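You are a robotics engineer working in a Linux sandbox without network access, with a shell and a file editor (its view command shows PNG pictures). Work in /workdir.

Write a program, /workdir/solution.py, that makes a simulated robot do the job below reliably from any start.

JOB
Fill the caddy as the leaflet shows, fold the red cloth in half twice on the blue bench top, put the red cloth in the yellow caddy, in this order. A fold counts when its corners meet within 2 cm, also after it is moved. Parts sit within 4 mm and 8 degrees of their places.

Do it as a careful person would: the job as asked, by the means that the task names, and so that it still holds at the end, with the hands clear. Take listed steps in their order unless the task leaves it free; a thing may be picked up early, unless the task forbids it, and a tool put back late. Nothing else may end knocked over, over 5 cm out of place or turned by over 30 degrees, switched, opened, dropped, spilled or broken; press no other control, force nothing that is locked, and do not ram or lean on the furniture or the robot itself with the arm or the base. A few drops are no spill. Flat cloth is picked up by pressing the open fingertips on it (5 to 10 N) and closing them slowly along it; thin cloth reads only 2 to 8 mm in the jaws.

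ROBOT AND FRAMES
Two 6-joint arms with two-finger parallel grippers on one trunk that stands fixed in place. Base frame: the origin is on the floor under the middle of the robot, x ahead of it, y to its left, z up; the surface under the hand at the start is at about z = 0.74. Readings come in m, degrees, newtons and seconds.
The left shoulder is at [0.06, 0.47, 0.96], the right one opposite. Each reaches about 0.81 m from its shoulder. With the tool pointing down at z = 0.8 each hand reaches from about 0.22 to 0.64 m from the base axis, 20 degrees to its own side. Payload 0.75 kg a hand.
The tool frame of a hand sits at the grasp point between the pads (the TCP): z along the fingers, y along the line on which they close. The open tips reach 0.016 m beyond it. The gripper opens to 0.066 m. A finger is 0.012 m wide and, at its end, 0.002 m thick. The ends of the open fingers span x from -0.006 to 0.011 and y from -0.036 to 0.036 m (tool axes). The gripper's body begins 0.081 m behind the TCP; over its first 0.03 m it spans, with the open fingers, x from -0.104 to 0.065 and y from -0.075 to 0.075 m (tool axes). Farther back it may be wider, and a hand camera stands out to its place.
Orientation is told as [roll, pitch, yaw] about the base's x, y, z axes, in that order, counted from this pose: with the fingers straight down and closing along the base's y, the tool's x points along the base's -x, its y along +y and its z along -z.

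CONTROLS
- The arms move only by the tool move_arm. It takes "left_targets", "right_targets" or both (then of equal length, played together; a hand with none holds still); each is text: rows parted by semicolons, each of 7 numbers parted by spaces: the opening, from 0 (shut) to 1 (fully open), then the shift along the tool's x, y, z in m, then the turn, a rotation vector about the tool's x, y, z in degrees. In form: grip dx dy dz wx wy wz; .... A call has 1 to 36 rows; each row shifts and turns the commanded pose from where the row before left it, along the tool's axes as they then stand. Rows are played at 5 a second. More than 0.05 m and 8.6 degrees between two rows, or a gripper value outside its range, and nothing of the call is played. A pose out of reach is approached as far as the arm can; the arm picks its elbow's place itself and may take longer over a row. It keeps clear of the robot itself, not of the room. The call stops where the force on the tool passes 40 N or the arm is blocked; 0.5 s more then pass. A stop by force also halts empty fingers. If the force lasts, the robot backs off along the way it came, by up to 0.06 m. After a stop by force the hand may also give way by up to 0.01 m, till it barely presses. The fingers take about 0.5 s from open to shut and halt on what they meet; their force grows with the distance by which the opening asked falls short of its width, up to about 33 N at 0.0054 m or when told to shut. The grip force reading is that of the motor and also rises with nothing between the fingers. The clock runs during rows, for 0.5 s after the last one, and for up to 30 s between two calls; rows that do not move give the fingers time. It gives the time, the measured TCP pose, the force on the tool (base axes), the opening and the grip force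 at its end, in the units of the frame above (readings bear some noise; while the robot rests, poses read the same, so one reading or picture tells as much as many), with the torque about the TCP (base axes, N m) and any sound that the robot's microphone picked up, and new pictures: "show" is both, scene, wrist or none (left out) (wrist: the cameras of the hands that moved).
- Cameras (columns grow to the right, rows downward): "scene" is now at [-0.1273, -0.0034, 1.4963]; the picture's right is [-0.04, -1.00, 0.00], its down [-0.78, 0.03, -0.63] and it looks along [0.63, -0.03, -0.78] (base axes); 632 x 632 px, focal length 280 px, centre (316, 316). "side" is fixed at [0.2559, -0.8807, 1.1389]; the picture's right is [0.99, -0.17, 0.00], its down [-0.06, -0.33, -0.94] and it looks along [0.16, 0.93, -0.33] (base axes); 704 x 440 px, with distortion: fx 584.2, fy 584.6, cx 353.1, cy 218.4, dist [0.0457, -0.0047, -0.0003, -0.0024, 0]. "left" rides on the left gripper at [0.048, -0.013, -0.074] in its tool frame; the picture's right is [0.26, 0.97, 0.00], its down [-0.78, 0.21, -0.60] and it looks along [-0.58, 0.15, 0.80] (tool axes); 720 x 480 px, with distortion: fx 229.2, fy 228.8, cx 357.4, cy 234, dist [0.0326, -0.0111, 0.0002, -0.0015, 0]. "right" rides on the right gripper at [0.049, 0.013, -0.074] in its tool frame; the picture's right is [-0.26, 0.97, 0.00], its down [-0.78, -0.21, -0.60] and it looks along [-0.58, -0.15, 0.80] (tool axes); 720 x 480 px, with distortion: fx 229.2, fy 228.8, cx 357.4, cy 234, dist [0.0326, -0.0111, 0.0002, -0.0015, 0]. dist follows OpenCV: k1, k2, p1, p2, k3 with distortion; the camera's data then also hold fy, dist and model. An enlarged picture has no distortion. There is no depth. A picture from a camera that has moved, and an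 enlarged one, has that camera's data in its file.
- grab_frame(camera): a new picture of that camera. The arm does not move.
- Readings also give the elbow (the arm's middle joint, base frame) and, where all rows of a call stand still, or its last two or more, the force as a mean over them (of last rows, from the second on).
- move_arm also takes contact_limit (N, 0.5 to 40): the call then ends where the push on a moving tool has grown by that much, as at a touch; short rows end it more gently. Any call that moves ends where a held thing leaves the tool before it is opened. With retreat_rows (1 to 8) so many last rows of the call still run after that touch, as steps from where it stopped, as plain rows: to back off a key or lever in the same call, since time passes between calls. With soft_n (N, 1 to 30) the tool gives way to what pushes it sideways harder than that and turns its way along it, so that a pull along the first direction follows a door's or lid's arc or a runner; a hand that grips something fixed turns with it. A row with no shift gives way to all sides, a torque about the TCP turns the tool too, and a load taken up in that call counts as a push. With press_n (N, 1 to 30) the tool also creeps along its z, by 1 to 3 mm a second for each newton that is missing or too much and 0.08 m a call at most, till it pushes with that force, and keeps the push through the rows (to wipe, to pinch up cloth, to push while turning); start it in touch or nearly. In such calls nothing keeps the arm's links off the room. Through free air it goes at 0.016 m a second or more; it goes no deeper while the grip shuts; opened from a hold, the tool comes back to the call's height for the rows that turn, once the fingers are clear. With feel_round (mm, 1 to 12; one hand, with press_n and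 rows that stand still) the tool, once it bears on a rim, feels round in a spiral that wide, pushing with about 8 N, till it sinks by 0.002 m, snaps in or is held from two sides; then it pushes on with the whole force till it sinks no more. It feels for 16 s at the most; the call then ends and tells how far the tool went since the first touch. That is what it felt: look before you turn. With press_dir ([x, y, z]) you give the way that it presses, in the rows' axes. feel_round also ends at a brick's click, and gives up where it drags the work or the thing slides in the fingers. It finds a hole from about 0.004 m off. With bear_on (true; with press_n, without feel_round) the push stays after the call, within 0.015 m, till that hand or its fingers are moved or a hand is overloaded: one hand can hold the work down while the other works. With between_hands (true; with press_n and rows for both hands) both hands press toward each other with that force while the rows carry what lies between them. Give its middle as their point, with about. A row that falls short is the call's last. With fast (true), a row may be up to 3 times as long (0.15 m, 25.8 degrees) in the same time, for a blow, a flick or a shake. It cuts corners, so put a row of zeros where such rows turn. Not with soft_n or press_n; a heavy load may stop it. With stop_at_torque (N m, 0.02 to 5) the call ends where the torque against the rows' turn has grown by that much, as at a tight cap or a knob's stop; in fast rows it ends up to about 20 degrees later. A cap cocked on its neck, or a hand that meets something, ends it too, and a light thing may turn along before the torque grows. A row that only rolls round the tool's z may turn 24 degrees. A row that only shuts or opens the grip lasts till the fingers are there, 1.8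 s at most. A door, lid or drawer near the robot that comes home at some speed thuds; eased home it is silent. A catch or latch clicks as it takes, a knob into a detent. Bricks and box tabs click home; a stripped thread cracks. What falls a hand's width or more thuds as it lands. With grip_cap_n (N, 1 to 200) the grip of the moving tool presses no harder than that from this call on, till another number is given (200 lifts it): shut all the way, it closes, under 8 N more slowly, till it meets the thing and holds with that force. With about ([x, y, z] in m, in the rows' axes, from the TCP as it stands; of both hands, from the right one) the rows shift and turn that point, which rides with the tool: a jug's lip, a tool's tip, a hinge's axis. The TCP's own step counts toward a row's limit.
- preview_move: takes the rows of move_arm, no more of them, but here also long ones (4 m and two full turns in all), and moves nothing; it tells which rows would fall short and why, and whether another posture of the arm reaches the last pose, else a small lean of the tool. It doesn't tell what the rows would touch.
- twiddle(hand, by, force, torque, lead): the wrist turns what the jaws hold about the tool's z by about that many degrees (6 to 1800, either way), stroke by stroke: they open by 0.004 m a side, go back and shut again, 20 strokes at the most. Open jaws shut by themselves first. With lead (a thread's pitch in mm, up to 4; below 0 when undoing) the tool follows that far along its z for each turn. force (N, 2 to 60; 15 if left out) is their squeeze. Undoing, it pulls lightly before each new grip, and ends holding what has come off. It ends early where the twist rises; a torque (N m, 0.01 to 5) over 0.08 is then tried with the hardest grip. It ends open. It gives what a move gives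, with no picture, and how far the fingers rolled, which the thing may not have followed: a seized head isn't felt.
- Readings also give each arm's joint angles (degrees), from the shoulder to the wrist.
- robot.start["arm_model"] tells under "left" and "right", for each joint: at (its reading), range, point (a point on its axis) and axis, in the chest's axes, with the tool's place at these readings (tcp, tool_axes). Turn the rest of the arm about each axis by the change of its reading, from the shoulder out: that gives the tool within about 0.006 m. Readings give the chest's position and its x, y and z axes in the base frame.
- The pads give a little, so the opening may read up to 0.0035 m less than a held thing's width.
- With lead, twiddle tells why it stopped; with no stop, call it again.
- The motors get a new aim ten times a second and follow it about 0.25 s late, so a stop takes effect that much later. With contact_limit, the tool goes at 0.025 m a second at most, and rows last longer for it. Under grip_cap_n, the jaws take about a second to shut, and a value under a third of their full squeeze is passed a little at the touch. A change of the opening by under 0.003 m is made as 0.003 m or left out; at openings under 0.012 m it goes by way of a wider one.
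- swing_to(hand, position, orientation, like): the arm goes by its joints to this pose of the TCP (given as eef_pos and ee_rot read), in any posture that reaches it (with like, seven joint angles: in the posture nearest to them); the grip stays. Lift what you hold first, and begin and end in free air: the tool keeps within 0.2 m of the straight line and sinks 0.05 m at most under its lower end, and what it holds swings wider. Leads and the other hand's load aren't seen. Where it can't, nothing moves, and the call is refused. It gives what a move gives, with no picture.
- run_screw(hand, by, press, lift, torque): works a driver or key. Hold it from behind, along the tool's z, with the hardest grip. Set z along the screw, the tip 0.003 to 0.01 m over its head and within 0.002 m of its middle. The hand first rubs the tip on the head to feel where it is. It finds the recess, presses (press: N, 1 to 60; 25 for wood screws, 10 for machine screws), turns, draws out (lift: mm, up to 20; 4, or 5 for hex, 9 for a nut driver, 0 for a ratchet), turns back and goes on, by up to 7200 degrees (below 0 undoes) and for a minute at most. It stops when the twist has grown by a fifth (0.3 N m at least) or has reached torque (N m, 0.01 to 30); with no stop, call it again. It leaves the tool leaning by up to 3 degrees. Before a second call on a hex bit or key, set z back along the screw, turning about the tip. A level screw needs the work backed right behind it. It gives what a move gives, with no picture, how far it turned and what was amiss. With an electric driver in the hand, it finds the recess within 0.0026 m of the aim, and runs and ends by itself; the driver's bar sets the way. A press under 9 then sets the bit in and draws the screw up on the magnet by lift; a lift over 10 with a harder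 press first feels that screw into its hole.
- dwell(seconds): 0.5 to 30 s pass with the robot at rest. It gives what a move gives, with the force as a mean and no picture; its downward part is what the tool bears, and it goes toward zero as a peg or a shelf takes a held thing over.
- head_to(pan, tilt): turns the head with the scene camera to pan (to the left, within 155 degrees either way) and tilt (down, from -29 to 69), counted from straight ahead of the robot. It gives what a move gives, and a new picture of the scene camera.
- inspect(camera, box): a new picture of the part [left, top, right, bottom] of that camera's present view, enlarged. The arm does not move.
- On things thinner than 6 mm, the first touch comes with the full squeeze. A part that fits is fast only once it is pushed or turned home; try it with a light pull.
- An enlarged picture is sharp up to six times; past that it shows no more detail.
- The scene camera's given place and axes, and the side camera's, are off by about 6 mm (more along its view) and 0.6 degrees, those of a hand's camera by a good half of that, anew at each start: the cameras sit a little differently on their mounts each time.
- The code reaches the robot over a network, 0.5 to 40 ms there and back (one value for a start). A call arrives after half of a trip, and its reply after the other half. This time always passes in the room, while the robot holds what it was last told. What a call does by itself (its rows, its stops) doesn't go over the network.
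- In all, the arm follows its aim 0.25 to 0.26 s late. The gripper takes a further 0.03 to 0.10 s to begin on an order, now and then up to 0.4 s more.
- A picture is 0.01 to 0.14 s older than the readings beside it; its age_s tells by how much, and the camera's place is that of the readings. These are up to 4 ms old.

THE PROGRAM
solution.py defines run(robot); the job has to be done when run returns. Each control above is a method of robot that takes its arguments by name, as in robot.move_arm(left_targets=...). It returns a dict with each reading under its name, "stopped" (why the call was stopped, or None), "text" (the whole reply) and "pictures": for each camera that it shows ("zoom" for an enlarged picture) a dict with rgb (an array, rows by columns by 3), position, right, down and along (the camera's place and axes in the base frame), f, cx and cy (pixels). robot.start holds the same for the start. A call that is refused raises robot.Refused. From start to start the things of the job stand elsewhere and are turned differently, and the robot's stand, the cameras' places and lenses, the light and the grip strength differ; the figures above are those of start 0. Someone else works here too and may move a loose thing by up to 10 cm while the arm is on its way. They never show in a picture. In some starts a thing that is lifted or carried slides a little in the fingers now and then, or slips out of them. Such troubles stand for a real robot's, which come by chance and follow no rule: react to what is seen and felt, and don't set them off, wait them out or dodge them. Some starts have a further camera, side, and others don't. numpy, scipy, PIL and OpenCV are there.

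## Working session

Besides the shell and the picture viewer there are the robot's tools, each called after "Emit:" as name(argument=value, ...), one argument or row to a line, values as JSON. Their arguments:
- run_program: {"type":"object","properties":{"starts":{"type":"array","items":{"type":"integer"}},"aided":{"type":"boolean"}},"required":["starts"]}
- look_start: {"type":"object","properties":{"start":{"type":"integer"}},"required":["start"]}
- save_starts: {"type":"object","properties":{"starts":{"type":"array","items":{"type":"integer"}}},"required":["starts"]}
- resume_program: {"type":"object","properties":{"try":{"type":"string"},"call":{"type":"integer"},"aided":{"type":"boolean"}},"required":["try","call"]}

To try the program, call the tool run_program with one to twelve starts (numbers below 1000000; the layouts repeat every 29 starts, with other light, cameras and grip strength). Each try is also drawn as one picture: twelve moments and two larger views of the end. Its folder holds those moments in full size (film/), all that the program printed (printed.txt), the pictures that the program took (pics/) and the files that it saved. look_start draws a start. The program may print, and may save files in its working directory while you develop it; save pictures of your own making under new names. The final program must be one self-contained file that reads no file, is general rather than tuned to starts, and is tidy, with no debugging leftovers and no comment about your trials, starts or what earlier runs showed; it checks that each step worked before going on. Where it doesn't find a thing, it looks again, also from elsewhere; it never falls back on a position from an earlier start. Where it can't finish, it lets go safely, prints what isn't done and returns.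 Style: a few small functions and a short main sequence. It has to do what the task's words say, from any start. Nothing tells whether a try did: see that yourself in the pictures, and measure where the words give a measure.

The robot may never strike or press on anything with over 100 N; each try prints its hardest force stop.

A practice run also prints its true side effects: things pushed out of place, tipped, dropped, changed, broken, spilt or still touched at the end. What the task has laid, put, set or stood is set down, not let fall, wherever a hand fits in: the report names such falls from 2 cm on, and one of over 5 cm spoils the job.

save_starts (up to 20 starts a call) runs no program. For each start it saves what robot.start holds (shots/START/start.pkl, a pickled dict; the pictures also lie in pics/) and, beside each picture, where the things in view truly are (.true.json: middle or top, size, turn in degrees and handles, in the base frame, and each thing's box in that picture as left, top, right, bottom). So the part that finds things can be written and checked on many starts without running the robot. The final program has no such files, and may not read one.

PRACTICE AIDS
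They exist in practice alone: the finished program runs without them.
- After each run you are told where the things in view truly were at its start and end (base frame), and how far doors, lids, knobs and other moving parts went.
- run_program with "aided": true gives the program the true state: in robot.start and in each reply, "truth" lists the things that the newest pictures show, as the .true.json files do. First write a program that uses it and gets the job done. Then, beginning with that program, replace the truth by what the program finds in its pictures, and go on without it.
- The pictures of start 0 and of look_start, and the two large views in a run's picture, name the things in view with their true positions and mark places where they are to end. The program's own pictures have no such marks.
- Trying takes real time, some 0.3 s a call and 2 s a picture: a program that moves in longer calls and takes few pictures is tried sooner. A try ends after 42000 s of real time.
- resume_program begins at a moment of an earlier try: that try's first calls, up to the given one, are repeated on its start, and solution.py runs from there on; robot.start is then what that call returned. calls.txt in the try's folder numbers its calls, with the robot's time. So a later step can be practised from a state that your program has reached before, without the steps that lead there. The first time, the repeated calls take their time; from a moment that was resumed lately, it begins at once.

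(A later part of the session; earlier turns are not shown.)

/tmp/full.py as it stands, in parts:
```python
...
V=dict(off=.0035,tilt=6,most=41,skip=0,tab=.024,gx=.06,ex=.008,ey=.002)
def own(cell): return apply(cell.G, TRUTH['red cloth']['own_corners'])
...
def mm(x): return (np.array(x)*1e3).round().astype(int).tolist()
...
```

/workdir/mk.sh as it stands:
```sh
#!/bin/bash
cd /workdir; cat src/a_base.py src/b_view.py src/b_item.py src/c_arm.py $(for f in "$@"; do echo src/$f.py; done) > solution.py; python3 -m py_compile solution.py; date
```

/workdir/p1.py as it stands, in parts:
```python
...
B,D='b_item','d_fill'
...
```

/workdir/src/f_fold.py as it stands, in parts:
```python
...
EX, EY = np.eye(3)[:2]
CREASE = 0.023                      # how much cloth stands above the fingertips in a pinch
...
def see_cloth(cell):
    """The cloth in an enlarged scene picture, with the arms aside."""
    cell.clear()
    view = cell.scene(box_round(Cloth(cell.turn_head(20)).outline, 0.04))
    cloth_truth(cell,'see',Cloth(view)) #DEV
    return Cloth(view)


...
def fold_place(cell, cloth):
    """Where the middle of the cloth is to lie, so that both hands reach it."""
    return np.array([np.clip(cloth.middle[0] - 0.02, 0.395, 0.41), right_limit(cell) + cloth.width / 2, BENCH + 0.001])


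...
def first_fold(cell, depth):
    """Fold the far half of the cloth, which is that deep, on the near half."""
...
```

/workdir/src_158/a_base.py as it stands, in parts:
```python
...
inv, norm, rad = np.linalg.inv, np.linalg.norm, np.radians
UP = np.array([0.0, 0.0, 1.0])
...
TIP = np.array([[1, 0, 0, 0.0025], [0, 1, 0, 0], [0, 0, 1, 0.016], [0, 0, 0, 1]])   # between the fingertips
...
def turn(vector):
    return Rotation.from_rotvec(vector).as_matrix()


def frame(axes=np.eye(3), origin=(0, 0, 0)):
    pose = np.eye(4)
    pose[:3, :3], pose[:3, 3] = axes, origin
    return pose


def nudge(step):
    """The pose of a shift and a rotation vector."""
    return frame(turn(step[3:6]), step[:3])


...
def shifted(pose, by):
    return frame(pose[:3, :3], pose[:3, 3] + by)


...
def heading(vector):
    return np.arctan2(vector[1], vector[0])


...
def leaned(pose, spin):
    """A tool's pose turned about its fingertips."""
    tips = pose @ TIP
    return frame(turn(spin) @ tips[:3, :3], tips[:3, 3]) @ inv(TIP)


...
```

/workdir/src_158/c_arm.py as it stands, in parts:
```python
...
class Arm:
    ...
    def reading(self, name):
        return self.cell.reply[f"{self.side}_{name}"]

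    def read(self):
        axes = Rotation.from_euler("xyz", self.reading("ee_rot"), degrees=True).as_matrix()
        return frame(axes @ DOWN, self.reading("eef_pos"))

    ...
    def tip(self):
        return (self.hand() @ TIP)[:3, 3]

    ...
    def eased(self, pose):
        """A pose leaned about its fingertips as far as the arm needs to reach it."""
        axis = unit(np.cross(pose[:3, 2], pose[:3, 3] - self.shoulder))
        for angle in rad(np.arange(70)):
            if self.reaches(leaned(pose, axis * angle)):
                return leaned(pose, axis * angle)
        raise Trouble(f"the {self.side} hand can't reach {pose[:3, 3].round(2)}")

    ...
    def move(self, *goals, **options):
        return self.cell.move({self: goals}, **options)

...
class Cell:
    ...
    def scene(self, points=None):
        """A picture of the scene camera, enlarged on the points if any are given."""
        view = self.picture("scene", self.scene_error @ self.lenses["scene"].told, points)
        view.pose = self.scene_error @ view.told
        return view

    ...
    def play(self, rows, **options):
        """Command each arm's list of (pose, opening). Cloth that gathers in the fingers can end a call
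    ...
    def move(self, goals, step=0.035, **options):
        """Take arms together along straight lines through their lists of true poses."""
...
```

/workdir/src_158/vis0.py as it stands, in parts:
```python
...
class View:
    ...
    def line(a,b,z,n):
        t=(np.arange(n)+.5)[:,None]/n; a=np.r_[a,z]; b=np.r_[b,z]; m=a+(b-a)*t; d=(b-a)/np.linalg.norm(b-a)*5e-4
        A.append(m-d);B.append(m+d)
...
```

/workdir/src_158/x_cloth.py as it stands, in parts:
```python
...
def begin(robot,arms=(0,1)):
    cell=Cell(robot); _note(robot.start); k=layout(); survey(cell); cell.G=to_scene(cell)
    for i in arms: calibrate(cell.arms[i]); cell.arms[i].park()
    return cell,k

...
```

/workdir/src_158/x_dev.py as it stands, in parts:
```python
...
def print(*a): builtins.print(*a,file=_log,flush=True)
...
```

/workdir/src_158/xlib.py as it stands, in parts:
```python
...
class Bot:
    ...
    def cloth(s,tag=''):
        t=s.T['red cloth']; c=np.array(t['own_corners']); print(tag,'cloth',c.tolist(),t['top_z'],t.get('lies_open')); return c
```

```bash
cd /workdir && cat > t121.py <<'E'
import re,glob,sys,numpy as np,itertools
np.set_printoptions(precision=1,suppress=True,linewidth=200)
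D=[];names=[]
for f in sorted(sum((glob.glob(f'runs/{r}_start*/log.txt') for r in sys.argv[1:]),[])):
    L=open(f).read().split('\n')
    def vec(l): return np.r_[[[0,0,0]],eval(re.search(r'rel (\[\[.*?\]\])',l)[1])].astype(float)
    def fv(l): c=np.array(eval(re.search(r'(\[\[.*?\]\])',l)[1]),float); return c[[0,2,3,1]]
    F=[l for l in L if l.startswith('F fold2')]; B=[l for l in L if l.startswith('C in ')]; G=[l for l in L if l.startswith('F shut')]; E=[l for l in L if l.startswith('F edge')]
    if not(F and B): continue
    a=fv(F[-1]); b=vec(B[-1])*[-1,-1,1]; g=fv(G[-1])*[-1,-1,1]; e=fv(E[-1])*[-1,-1,1]
    if np.ptp(a,axis=0).max()>30: continue
    D.append([x-x[1] for x in (a,e,g,b)]); names.append(f[5:-8])
D=np.array(D)
def S(c): return np.linalg.norm(c[...,:,None,:]-c[...,None,:,:],axis=-1).max((-1,-2))
for i,n in enumerate(('F2','edge','shut','in')): print(n,D[:,i].mean(0).ravel(),'sd',D[:,i].std(0).ravel(),S(D[:,i]).mean().round(1))
print('delta sd',(D[:,3]-D[:,0]).std(0).ravel())
for n,d in zip(names,D):
    if S(d[3])>17: print(n,d[0][[0,2,3]].astype(int).tolist(),d[3][[0,2,3]].astype(int).tolist(),S(d[3]).round())
def sim(dx,dy,dL,dR):
    X=D[:,[0,3]].copy(); dd=-.39*(dL-dR)
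    X[:,:,2]+=[dR,dd,0]; X[:,:,0]+=[dx-dL/2,dy+dd,0]; X[:,:,3]+=[dx+dL/2,dy,0]
    s=S(X); return (1/(1+np.exp((20-s.max(1))/1.3))).mean(),s.mean(0)
print('now',sim(0,0,0,0))
for dL,dR in ((0,0),(-3,0),(-5,0),(-7,0),(-10,0),(-5,2),(-7,2),(-5,4),(-10,4)):
    print(dL,dR,min((round(sim(dx,dy,dL,dR)[0],3),dx,dy,sim(dx,dy,dL,dR)[1].round(1).tolist()) for dx in range(-6,8) for dy in range(-6,7)))
E
python3 t121.py 144 145 150 153 154 157
```

```text
F2 [ -0.7  -8.8   6.6   0.    0.    0.    1.  -12.    1.3   2.8  -2.4   3.7] sd [5.4 3.7 2.4 0.  0.  0.  3.9 2.5 0.6 4.2 2.8 0.6] 14.2
edge [  0.6 -10.1  10.4   0.    0.    0.    1.9 -10.3  -2.9   2.   -4.5   9. ] sd [5.2 3.9 3.1 0.  0.  0.  3.8 2.3 2.1 4.5 2.7 2.4] 16.8
shut [  0.5  -7.5  10.6   0.    0.    0.   -0.2 -10.4   6.2   2.1  -3.1   6.5] sd [6.1 4.5 3.1 0.  0.  0.  3.7 2.7 1.5 4.5 2.9 2.3] 15.8
in [ -0.1  -8.    6.6   0.    0.    0.    0.1 -11.4   1.1   0.2  -3.3   3.7] sd [5.6 5.7 3.4 0.  0.  0.  3.5 3.3 0.9 4.6 3.6 0.8] 14.5
delta sd [3.7 3.2 4.  0.  0.  0.  1.6 1.9 1.  2.  2.2 0.8]
144_start286 [[0, -3, 5], [3, -9, 1], [1, 4, 3]] [[-2, 1, 16], [2, -9, 1], [-1, 4, 4]] 18.0
144_start289 [[4, -2, 18], [2, -14, 1], [11, -3, 4]] [[-17, 4, 8], [1, -14, 1], [8, -2, 4]] 26.0
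144_start291 [[-5, -10, 11], [0, -13, 1], [1, -4, 4]] [[-3, -17, 8], [-2, -13, 6], [-2, -11, 8]] 19.0
145_start296 [[0, -10, 7], [0, -17, 0], [8, -5, 4]] [[-2, -10, 13], [-1, -17, 0], [7, -6, 4]] 17.0
145_start299 [[-8, -18, 10], [-14, -15, 1], [-2, -7, 1]] [[-7, -21, 4], [-12, -16, 2], [-6, -8, 2]] 22.0
145_start302 [[-8, -9, 5], [-3, -16, 0], [-2, -1, 4]] [[-6, -10, 6], [0, -18, 0], [-1, -3, 4]] 18.0
150_start326 [[-11, -10, 4], [-7, -15, 2], [-4, 1, 3]] [[-9, -5, 18], [-6, -16, 1], [-6, 4, 4]] 21.0
153_start33 [[-11, -14, 5], [-3, -14, 1], [0, -5, 4]] [[-12, -17, 12], [-6, -13, 2], [-3, -7, 4]] 24.0
153_start332 [[-11, -18, 9], [-5, -14, 1], [-6, -9, 3]] [[-10, -19, 6], [-5, -14, 2], [-9, -9, 3]] 22.0
153_start336 [[1, -2, 7], [6, -10, 2], [6, 1, 4]] [[-2, 4, 18], [2, -5, 2], [3, 2, 4]] 19.0
153_start338 [[-11, -10, 5], [-2, -16, 0], [1, -3, 4]] [[-9, -5, 17], [-2, -16, 0], [-1, -1, 4]] 21.0
153_start62 [[-10, -11, 5], [-1, -15, 1], [-2, 1, 3]] [[-11, -12, 5], [-2, -16, 1], [-6, -1, 4]] 17.0
154_start339 [[9, -10, 5], [3, -12, 2], [8, -5, 4]] [[6, -16, 4], [0, -11, 1], [5, -10, 2]] 18.0
154_start342 [[-5, -14, 5], [-2, -16, 0], [3, -2, 4]] [[5, -22, 3], [-1, -16, 0], [5, -5, 3]] 23.0
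157_start349 [[11, -4, 2], [3, 0, 2], [-8, -4, 3]] [[11, -4, 2], [1, -2, 1], [-9, -7, 3]] 20.0
157_start353 [[-5, -17, 4], [-8, -15, 2], [1, -6, 3]] [[-3, -19, 5], [-8, -17, 2], [-4, -9, 3]] 20.0
157_start356 [[-7, -9, 9], [-4, -13, 1], [-2, -2, 4]] [[-8, -9, 13], [-6, -12, 2], [-7, -3, 4]] 18.0
now (np.float64(0.14323379760990568), array([14.2, 14.5]))
0 0 (np.float64(0.132), 2, 1, [14.2, 14.4])
-3 0 (np.float64(0.112), 2, 1, [13.4, 13.8])
-5 0 (np.float64(0.102), 1, 2, [12.9, 13.6])
-7 0 (np.float64(0.095), 0, 1, [12.4, 13.4])
-10 0 (np.float64(0.091), -1, 0, [12.2, 14.2])
-5 2 (np.float64(0.094), 1, 2, [12.6, 13.4])
-7 2 (np.float64(0.09), 0, 1, [12.2, 13.3])
-5 4 (np.float64(0.092), 2, 1, [12.6, 13.3])
-10 4 (np.float64(0.089), 0, 0, [12.4, 14.4])
```

```bash
cd /workdir && cat > t122.py <<'E'
import re,glob,sys,numpy as np
import matplotlib; 
E
cat > t122.py <<'E'
import re,glob,sys,numpy as np,cv2
np.set_printoptions(precision=2,suppress=True,linewidth=200)
D=[]
for f in sorted(sum((glob.glob(f'runs/{r}_start*/log.txt') for r in range(139,158)),[])):
    L=open(f).read().split('\n')
    def vec(l): return np.array(eval(re.search(r'rel (\[\[.*?\]\])',l)[1]))
    q=None
    for l in L:
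        if l.startswith('Q '): q=re.findall(r't(\d+) (-?\d+) \[(-?\d+), (-?\d+)\] =(-?\d+) g(\d+)',l)
        if l.startswith('C see') and q and 350<int(re.search(r' S (\d+)',l)[1])<420:
            r=vec(l); u=-r[0]/np.linalg.norm(r[0]); a=np.cross(u,[0,0,1]); R=np.array([a,u])
            D.append([*map(int,q[0]),*map(int,q[1]),*(R@r[2]),*(R@(r[1]-r[0]))]); break
D=np.array(D); print(len(D))
im=np.full((500,1500,3),255,np.uint8)
for k,(i,j) in enumerate(((1,12),(7,14),(4,12))):
    for g in range(-40,41,10): cv2.line(im,(k*500+250+g*6,0),(k*500+250+g*6,500),(200,200,200) if g else (0,0,0)); cv2.line(im,(k*500,250-g*6),(k*500+490,250-g*6),(200,200,200) if g else (0,0,0))
    for d in D: cv2.circle(im,(int(k*500+250+d[i]*6+np.random.uniform(-2,2)),int(250-d[j]*6)),3,(0,0,255),-1)
cv2.imwrite('plot.png',im)
ok=(abs(D[:,12])<13)&(abs(D[:,14])<20); X=D[ok]
print('tl Al nl fl Cl gl tr Ar nr fr Cr gr'); print(X.mean(0)); print(X.std(0))
for j in (12,13,14,15): print(np.corrcoef(X.T)[j])
E
python3 t122.py
```

```text
101
tl Al nl fl Cl gl tr Ar nr fr Cr gr
[  6.     1.12  22.18  20.18  -0.87  21.27  11.58  -0.12  18.88  20.03   1.05  22.24   3.75 -12.44   1.64 -11.75]
[0.   7.49 3.04 2.57 6.57 2.38 7.4  5.52 2.38 2.54 4.5  1.55 2.09 1.52 4.62 1.82]
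[  nan  0.23  0.13 -0.19  0.13 -0.01 -0.25  0.12 -0.05 -0.01  0.18 -0.1   1.   -0.27 -0.   -0.38]
[  nan -0.2   0.05  0.24 -0.16  0.12  0.25 -0.17  0.13 -0.02 -0.28  0.06 -0.27  1.    0.6   0.76]
[  nan -0.   -0.07  0.07  0.06  0.07  0.03  0.1   0.07 -0.11  0.03 -0.   -0.    0.6   1.    0.6 ]
[  nan -0.06  0.08  0.2  -0.01  0.08  0.27  0.01  0.2  -0.1  -0.13  0.07 -0.38  0.76  0.6   1.  ]
numpy/lib/_function_base_impl.py:3065: RuntimeWarning: invalid value encountered in divide
  c /= stddev[:, None]
numpy/lib/_function_base_impl.py:3066: RuntimeWarning: invalid value encountered in divide
  c /= stddev[None, :]
```

View /workdir/plot.png

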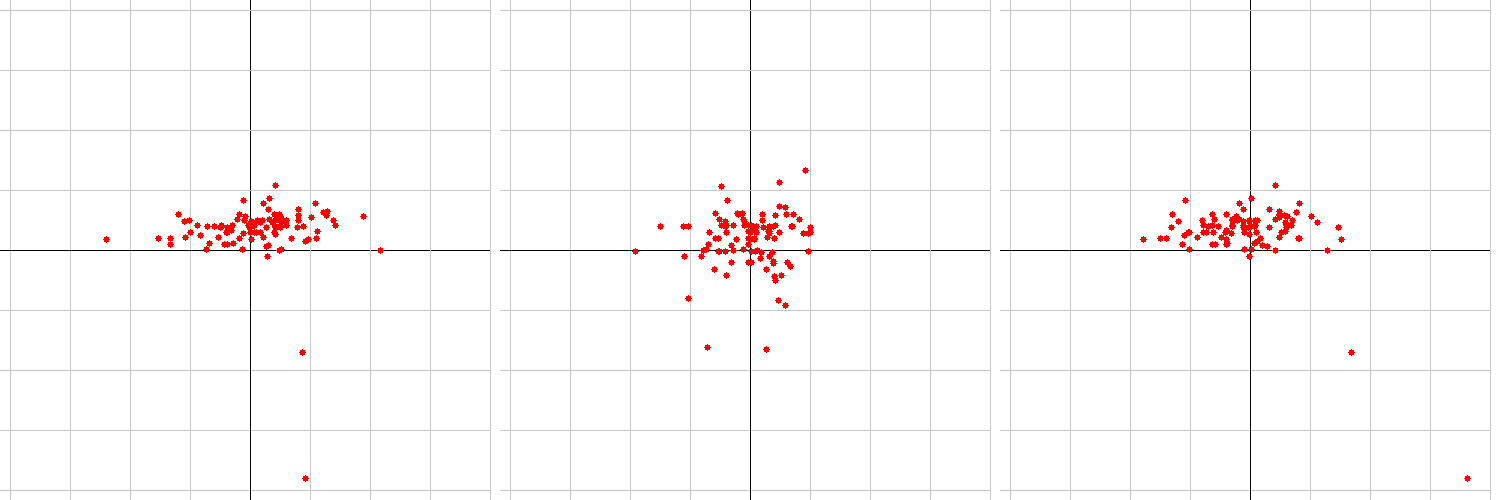

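```bash
cd /workdir && cat >> t121.py <<'E'
print('---- flattened')
X0=D[:,[0,3]].copy()
for d in X0:
    for c in d:
        if c[0,2]>8.5:
            k=min(1,(c[0,2]-5)/8); flat=c[3]+[c[0,0]-c[3,0],d[0][2,1]+4.5,1.5]; c[0]=c[0]*(1-k)+flat*k; c[0,2]=5
print(X0.mean(0).reshape(2,-1),X0.std(0).reshape(2,-1))
rng=np.random.default_rng(0)
for dy in range(-2,7):
    row=[]
    for dx in range(-1,8):
        X=np.repeat(X0[None],200,0); X[:,:,:,[0,3]]+=np.array([dx,dy,0])+rng.normal(0,1,(200,len(X0),1,1,3))*[1.5,1.5,0]
        row.append(100*(S(X).max(-1)>20).mean())
    print(dy,np.array(row))
E
python3 t121.py 144 145 150 153 154 157 | sed -n '/----/,$p'; grep -h -A3 "^offset" runs/15[347]_*/log.txt | head -8; for s in 153_start332 154_start342 157_start353 153_start33 150_start326 157_start354; do echo $s; grep -E "^(offset|switch|F shut|F mid|F laid|F fold2|F edge|laid)" runs/$s/log.txt | cut -c1-130; done
```

```text
---- flattened
[[ -0.7  -9.1   5.4   0.    0.    0.    1.  -12.    1.3   2.8  -2.4   3.7]
 [ -0.1  -8.5   5.4   0.    0.    0.    0.1 -11.4   1.1   0.2  -3.3   3.7]] [[5.4 3.6 1.1 0.  0.  0.  3.9 2.5 0.6 4.2 2.8 0.6]
 [5.6 5.6 1.  0.  0.  0.  3.5 3.3 0.9 4.6 3.6 0.8]]
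-2 [15.8 15.2 14.7 15.  15.2 15.9 16.4 17.9 19.8]
-1 [13.8 13.4 13.2 12.6 12.8 13.5 14.4 15.6 17.4]
0 [12.2 11.7 11.4 11.3 11.1 11.2 12.4 13.7 15.5]
1 [11.1 10.6 10.   9.5  9.8 10.4 11.  12.6 14.8]
2 [10.3  9.9  9.6  9.5  9.6 10.3 11.3 13.4 15.6]
3 [10.5 10.3  9.9 10.4 10.9 11.6 13.3 15.3 18.2]
4 [12.9 12.2 12.7 13.2 14.2 15.1 16.9 19.4 23.2]
5 [16.4 16.4 16.8 17.3 18.7 20.  22.5 25.8 29.5]
6 [22.3 22.2 22.5 23.4 24.7 26.7 29.1 32.7 37.4]
offset [1, 2, 0]
drift [1, 1, 0] [2, 3, 0] 0.39
F mid [[-7, -337, 77], [-4, -336, 65], [-5, -377, 1], [-2, -387, 2]] d [-2, 45] S 90 0.0025
drift [1, 1, 0] [2, 3, 0] 0.39
--
offset [3, 1, 0]
drift [0, 0, 0] [3, 1, 0] 0.389
F mid [[-5, -337, 71], [-2, -337, 62], [-1, -379, 1], [-1, -389, 2]] d [-2, 47] S 87 0.0024
153_start332
F edge [[-6, 2, 1], [-4, -12, 3], [0, -380, 1], [-5, -394, 1]] d [-3, 382] S 396 0.0656
F edge [[-6, -2, -11], [-3, -13, 2], [0, -381, 1], [-5, -395, 2]] d [-2, 381] S 393 0.0656
F edge [[-6, -2, -12], [-3, -12, 1], [0, -380, 1], [-4, -394, 1]] d [-3, 380] S 392 0.0656
F shut [[-9, -2, 18], [-5, -12, 11], [1, -378, 1], [-3, -392, 1]] d [-6, 378] S 390 0.003
switch [-3.   1.6 -0.3 -0.1 -0.  -0. ]
offset [2, -1, 0]
F mid [[-8, -340, 70], [-6, -347, 43], [1, -378, 1], [-3, -392, 1]] d [-5, 41] S 86 0.0024
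laid l t 561.0 [0.39  0.429 0.768] [-0.4  1.1  0.6  0.3  0.  -0. ] F [3.3, -1.4, 2.2] gap 0.0024 27.7
F laid [[-9, -381, 37], [-6, -388, 11], [2, -380, 1], [-3, -394, 3]] d [-7, 2] S 38 0.0024
F fold2 [[-9, -398, 10], [-4, -389, 4], [2, -380, 1], [-3, -394, 2]] d [-6, -7] S 23 0.0266
F edge [[11, -3, 7], [8, -14, 4], [2, -22, 1], [5, -7, 2]] d [5, 6] S 22 0.0658
F edge [[9, -5, 1], [6, -14, 1], [1, -24, -3], [5, -10, -5]] d [4, 8] S 21 0.0658
F shut [[13, -5, 33], [10, -14, 28], [4, -22, 22], [10, -9, 29]] d [4, 6] S 22 0.0043
laid l t 727.3 [ 0.313 -0.066  0.778] [ 2.9 -5.5  4.8 -1.  -0.3 -0.1] F [3.2, -5.1, 5.9] gap 0.0045 28.2
154_start342
F edge [[-9, 4, 1], [-4, -10, 3], [-3, -377, 1], [-3, -391, 1]] d [-3, 381] S 395 0.0659
F edge [[-7, 2, -11], [-3, -9, 1], [-3, -377, 1], [-3, -391, 1]] d [-2, 381] S 394 0.0659
F edge [[-9, -6, -26], [-3, -10, -5], [-2, -377, 1], [-3, -391, 1]] d [-3, 376] S 386 0.0659
F shut [[-10, 0, 21], [-4, -11, 17], [-2, -374, 1], [-3, -388, 1]] d [-4, 376] S 389 0.0026
switch [ 0.6 -0.7 -1.6 -0.   0.1  0. ]
offset [7, 6, 0]
F mid [[-10, -346, 67], [-9, -345, 49], [-2, -374, 1], [-3, -389, 1]] d [-7, 36] S 79 0.0026
laid l t 505.3 [0.396 0.293 0.766] [ 0.  -0.  -0.  -0.2  0.   0.3] F [-7.3, 8.4, 5.1] gap 0.0027 22.2
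F laid [[-7, -389, 29], [-3, -384, 15], [-3, -384, 1], [-5, -400, 1]] d [-1, 6] S 30 0.0027
F fold2 [[-13, -395, 6], [-5, -383, 5], [-8, -381, 1], [-10, -397, 1]] d [0, 0] S 16 0.006
F edge [[9, 1, 6], [1, -14, 5], [2, -16, 1], [3, 0, 1]] d [2, 1] S 18 0.0658
F edge [[5, -2, -2], [0, -16, 1], [2, -20, -8], [3, -8, -15]] d [0, 5] S 19 0.0658
F shut [[-1, -5, 41], [-4, -17, 31], [1, -20, 23], [4, -7, 31]] d [-5, 3] S 24 0.0043
laid l t 652.1 [ 0.316 -0.073  0.777] [ 2.8 -5.1  4.3 -0.9 -0.7 -0.1] F [5.1, -9.4, 5.6] gap 0.0048 21.8
157_start353
F edge [[-12, -1, 1], [-7, -15, 3], [-3, -384, 1], [-12, -396, 2]] d [-2, 382] S 395 0.0658
F edge [[-13, -5, -14], [-8, -15, -1], [-5, -383, 1], [-14, -396, 3]] d [-1, 380] S 391 0.0658
F shut [[-19, -4, 14], [-10, -17, 15], [-5, -382, 1], [-13, -395, 3]] d [-5, 378] S 391 0.0026
switch [ 2.7 -0.3 -0.3  0.  -0.   0.1]
offset [4, 1, 0]
F mid [[-13, -345, 66], [-10, -349, 42], [-5, -383, 1], [-13, -395, 3]] d [-3, 42] S 80 0.0024
laid l t 480.1 [0.389 0.383 0.766] [ 0.5  0.  -0.4  0.1 -0.3 -0.2] F [-2.5, 1.8, 2.8] gap 0.0024 32.4
F laid [[-12, -392, 24], [-6, -387, 10], [-5, -383, 1], [-12, -396, 3]] d [-1, 0] S 26 0.0024
F fold2 [[-13, -399, 5], [-7, -388, 4], [-8, -382, 1], [-16, -397, 3]] d [2, -4] S 18 0.0267
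F edge [[1, -6, 6], [-3, -17, 4], [-5, -24, 1], [4, -10, 3]] d [-1, 5] S 19 0.0658
F edge [[-1, -7, 4], [-5, -18, 5], [-6, -25, -1], [2, -10, -1]] d [-1, 5] S 19 0.0658
F shut [[-2, -5, 36], [-4, -16, 31], [-7, -23, 24], [3, -10, 29]] d [-1, 6] S 22 0.004
laid l t 619.5 [ 0.306 -0.076  0.776] [ 3.1 -5.   2.7 -0.9  0.   0.1] F [2.6, -6.1, 4.3] gap 0.004 33.3
153_start33
F edge [[-9, 3, 1], [-3, -9, 2], [-1, -379, 1], [-3, -391, 2]] d [-4, 382] S 394 0.066
F edge [[-8, 1, -12], [-2, -10, -4], [-1, -378, 1], [-2, -391, 2]] d [-3, 380] S 392 0.066
F edge [[-9, -3, -17], [-1, -11, -5], [-1, -379, 1], [-2, -390, 2]] d [-4, 378] S 388 0.066
F shut [[-8, -5, 19], [-1, -12, 19], [0, -373, 1], [0, -386, 2]] d [-5, 371] S 381 0.003
switch [-2.6 -0.9 -0.1 -0.1 -0.2 -0.1]
offset [0, 5, 0]
F mid [[-2, -336, 68], [1, -337, 62], [1, -372, 1], [-1, -385, 1]] d [-1, 42] S 83 0.0025
laid l t 603.0 [0.45  0.61  0.765] [-0.4  0.3 -0.8  0.  -0.  -0.3] F [5.3, 0.3, 1.6] gap 0.0025 28.5
F laid [[-5, -375, 30], [-2, -379, 20], [2, -379, 1], [0, -392, 1]] d [-4, 8] S 34 0.0025
F fold2 [[-15, -400, 6], [-4, -391, 5], [-4, -386, 1], [-7, -400, 2]] d [-4, -2] S 18 0.0262
F edge [[11, -2, 7], [2, -13, 5], [1, -18, 1], [3, -4, 2]] d [4, 4] S 20 0.066
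F edge [[11, -1, 5], [1, -13, 3], [1, -18, -1], [2, -5, -4]] d [5, 4] S 21 0.066
F shut [[18, -4, 33], [9, -15, 31], [7, -22, 26], [9, -8, 31]] d [6, 5] S 22 0.0041
laid l t 840.5 [ 0.314 -0.073  0.782] [ 2.6 -6.5  9.3 -1.1 -0.3 -0.5] F [6.5, -21.7, -3.0] gap 0.0046 28.0
150_start326
F edge [[-11, 4, 1], [-5, -10, 2], [-2, -377, 1], [-10, -392, 2]] d [-2, 381] S 396 0.0659
F edge [[-10, 1, -13], [-4, -10, 0], [-1, -377, 1], [-9, -391, 2]] d [-2, 379] S 392 0.0659
F shut [[-14, 3, 19], [-3, -11, 18], [-1, -372, 1], [-9, -387, 2]] d [-3, 375] S 390 0.0024
switch [-0.9  2.4 -0.5  0.1  0.1 -0. ]
offset [3, 9, 0]
F mid [[-14, -346, 64], [-15, -348, 46], [-1, -372, 1], [-9, -387, 2]] d [-10, 32] S 74 0.0024
laid l t 458.7 [0.395 0.235 0.767] [-0.2  0.7  0.2  0.   0.3 -0.1] F [-9.3, 11.1, 4.8] gap 0.0024 32.9
F laid [[-11, -386, 27], [-8, -380, 16], [0, -381, 1], [-7, -396, 1]] d [-6, 5] S 29 0.0024
F fold2 [[-13, -389, 5], [-6, -378, 4], [-2, -379, 1], [-9, -394, 3]] d [-4, 3] S 17 0.0262
F edge [[14, -4, 6], [5, -17, 4], [0, -15, 1], [7, 0, 3]] d [6, -3] S 18 0.0658
F edge [[11, -7, 3], [4, -19, 3], [-1, -18, -5], [6, -5, -9]] d [5, -1] S 19 0.0658
F shut [[15, -10, 30], [9, -21, 25], [3, -20, 24], [12, -6, 29]] d [5, -2] S 17 0.0045
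laid l t 624.5 [ 0.315 -0.064  0.777] [ 2.1 -1.2  4.1 -0.9 -0.4 -0. ] F [2.6, -2.3, 5.4] gap 0.0043 33.4
157_start354
F edge [[-9, 1, 1], [-5, -10, 2], [-10, -381, 1], [-4, -392, 2]] d [0, 382] S 393 0.0659
F edge [[-8, -3, -16], [-3, -10, -4], [-10, -380, 1], [-4, -391, 2]] d [1, 379] S 388 0.0659
F shut [[-9, -1, 19], [-3, -11, 18], [-10, -377, 1], [-4, -388, 2]] d [1, 377] S 387 0.0025
switch [ 1.8  4.3 -1.8  0.2  0.4  0.1]
offset [4, 6, 0]
F mid [[-12, -343, 64], [-15, -350, 44], [-10, -377, 1], [-4, -388, 2]] d [-6, 36] S 77 0.0025
laid l t 518.5 [0.394 0.201 0.767] [ 0.6  1.3  0.4  0.1 -0.3 -0.1] F [-8.9, 10.6, 3.9] gap 0.0025 32.7
F laid [[-7, -384, 28], [-6, -381, 20], [-10, -382, 1], [-5, -393, 2]] d [1, 5] S 28 0.0025
F fold2 [[-6, -387, 10], [-3, -382, 5], [-11, -379, 1], [-6, -390, 2]] d [4, 0] S 13 0.0264
F edge [[3, -6, 8], [0, -10, 5], [8, -13, 1], [2, -2, 2]] d [-3, -1] S 13 0.0657
F edge [[0, -7, 2], [-1, -11, 1], [7, -17, -10], [1, -8, -12]] d [-5, 3] S 17 0.0657
F shut [[7, -12, 34], [5, -15, 30], [13, -17, 22], [8, -8, 29]] d [-4, -1] S 14 0.0044
laid l t 677.2 [ 0.314 -0.07   0.778] [ 1.8  0.8  5.1 -1.3 -0.3 -0. ] F [8.3, -14.5, 3.6] gap 0.0051 33.4
```

```bash
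cd /workdir && cat > src/n3.py <<'E'


def lay_in_half(cell, cloth, poses):
    left, right = ((pose @ TIP)[:3, 3] for pose in poses.values())
    start = frame(turn(UP * heading(np.cross(left - right, UP))), (left + right) / 2)
    half = cloth.depth / 2
    hang, goal = half - CREASE, frame(origin=(0.335, *fold_place(cell, cloth)[1:]))
    W={}
    def go(*stops):
        rolls = {cell.left: rad(W.get('rl',30)), cell.right: rad(W.get('rr',45))}
        s=W.get('s',.003); slack={cell.left: -s, cell.right: s}
        pitch={cell.left:-rad(W.get('pl',0)),cell.right:rad(W.get('pr',0))}; yaw={cell.left:rad(W.get('yl',0)),cell.right:rad(W.get('yr',0))}
        cell.move({arm: [arm.eased(leaned(line @ nudge([x, slack[arm], z, 0, -rolls[arm] * roll, 0]) @ inv(start) @ leaned(poses[arm],start[:3,0]*pitch[arm]),UP*yaw[arm]))
                         for line, x, z, roll in stops] for arm in poses}, step=0.02)
    def note():
        cell.scene([[.28,-.03,.74],[.6,-.03,.74],[.55,.25,.92],[.28,.25,.74]]); c=own(cell); return c
    for height in (0.02, half / 2, half + 0.02):
        go((start, 0, height, 0))
    for W in V['seq']:
        for x, roll in ((0.085, 0), (0.145, 0.55), (0.2, 1)):
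            go((goal, x, half + 0.02, roll))
        go(*((goal, x, hang * height, W.get('keep',0)+(1-W.get('keep',0))*roll) for x, height, roll in
             ((0.2, 1.08, 1), (0.165, 0.94, 1), (0.125, 0.82, 0.8), (0.088, 0.63, 0.65), (0.054, 0.41, 0.5),
              (0.024, 0.2, 0.4), (0, 0.063, 0.33))))
        c=note(); print('LAY',W,'|',*mm((c[3]-c[0])[:2]),*mm((c[2]-c[1])[:2]),mm((c[0]-cell.left.tip())[0]),mm((c[1]-cell.right.tip())[0]),*[round(a.reading('finger_gap')*1e4) for a in cell.arms])
    cell.play({arm: [(arm.aim, 0.25), (arm.aim, 0.45)] for arm in poses})
    go((goal, -0.04, 0.012, 0.33), (goal, -0.045, 0.04, 0.33), (goal, -0.04, 0.13, 0.33))

@guarded
def run(robot):
    cell,k=begin(robot); cell.caddy=shifted(cell.caddy,-EY*.3); depth=see_cloth(cell).depth
    vs=[dict(rr=28,rl=45),dict(s=.009),dict(s=-.001),dict(pr=12,pl=12),dict(pr=-12,pl=-12),dict(keep=1),dict(yl=15,yr=15),dict(yl=-15,yr=-15)]
    np.random.default_rng(k).shuffle(vs); V['seq']=[{},dict(n=2)]+vs+[dict(n=3)]
    first_fold(cell,depth); see_cloth(cell)
E
./mk.sh d_fill e_haul f_fold x_dev x_dev2 n3
```

```text
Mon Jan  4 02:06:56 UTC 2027
```

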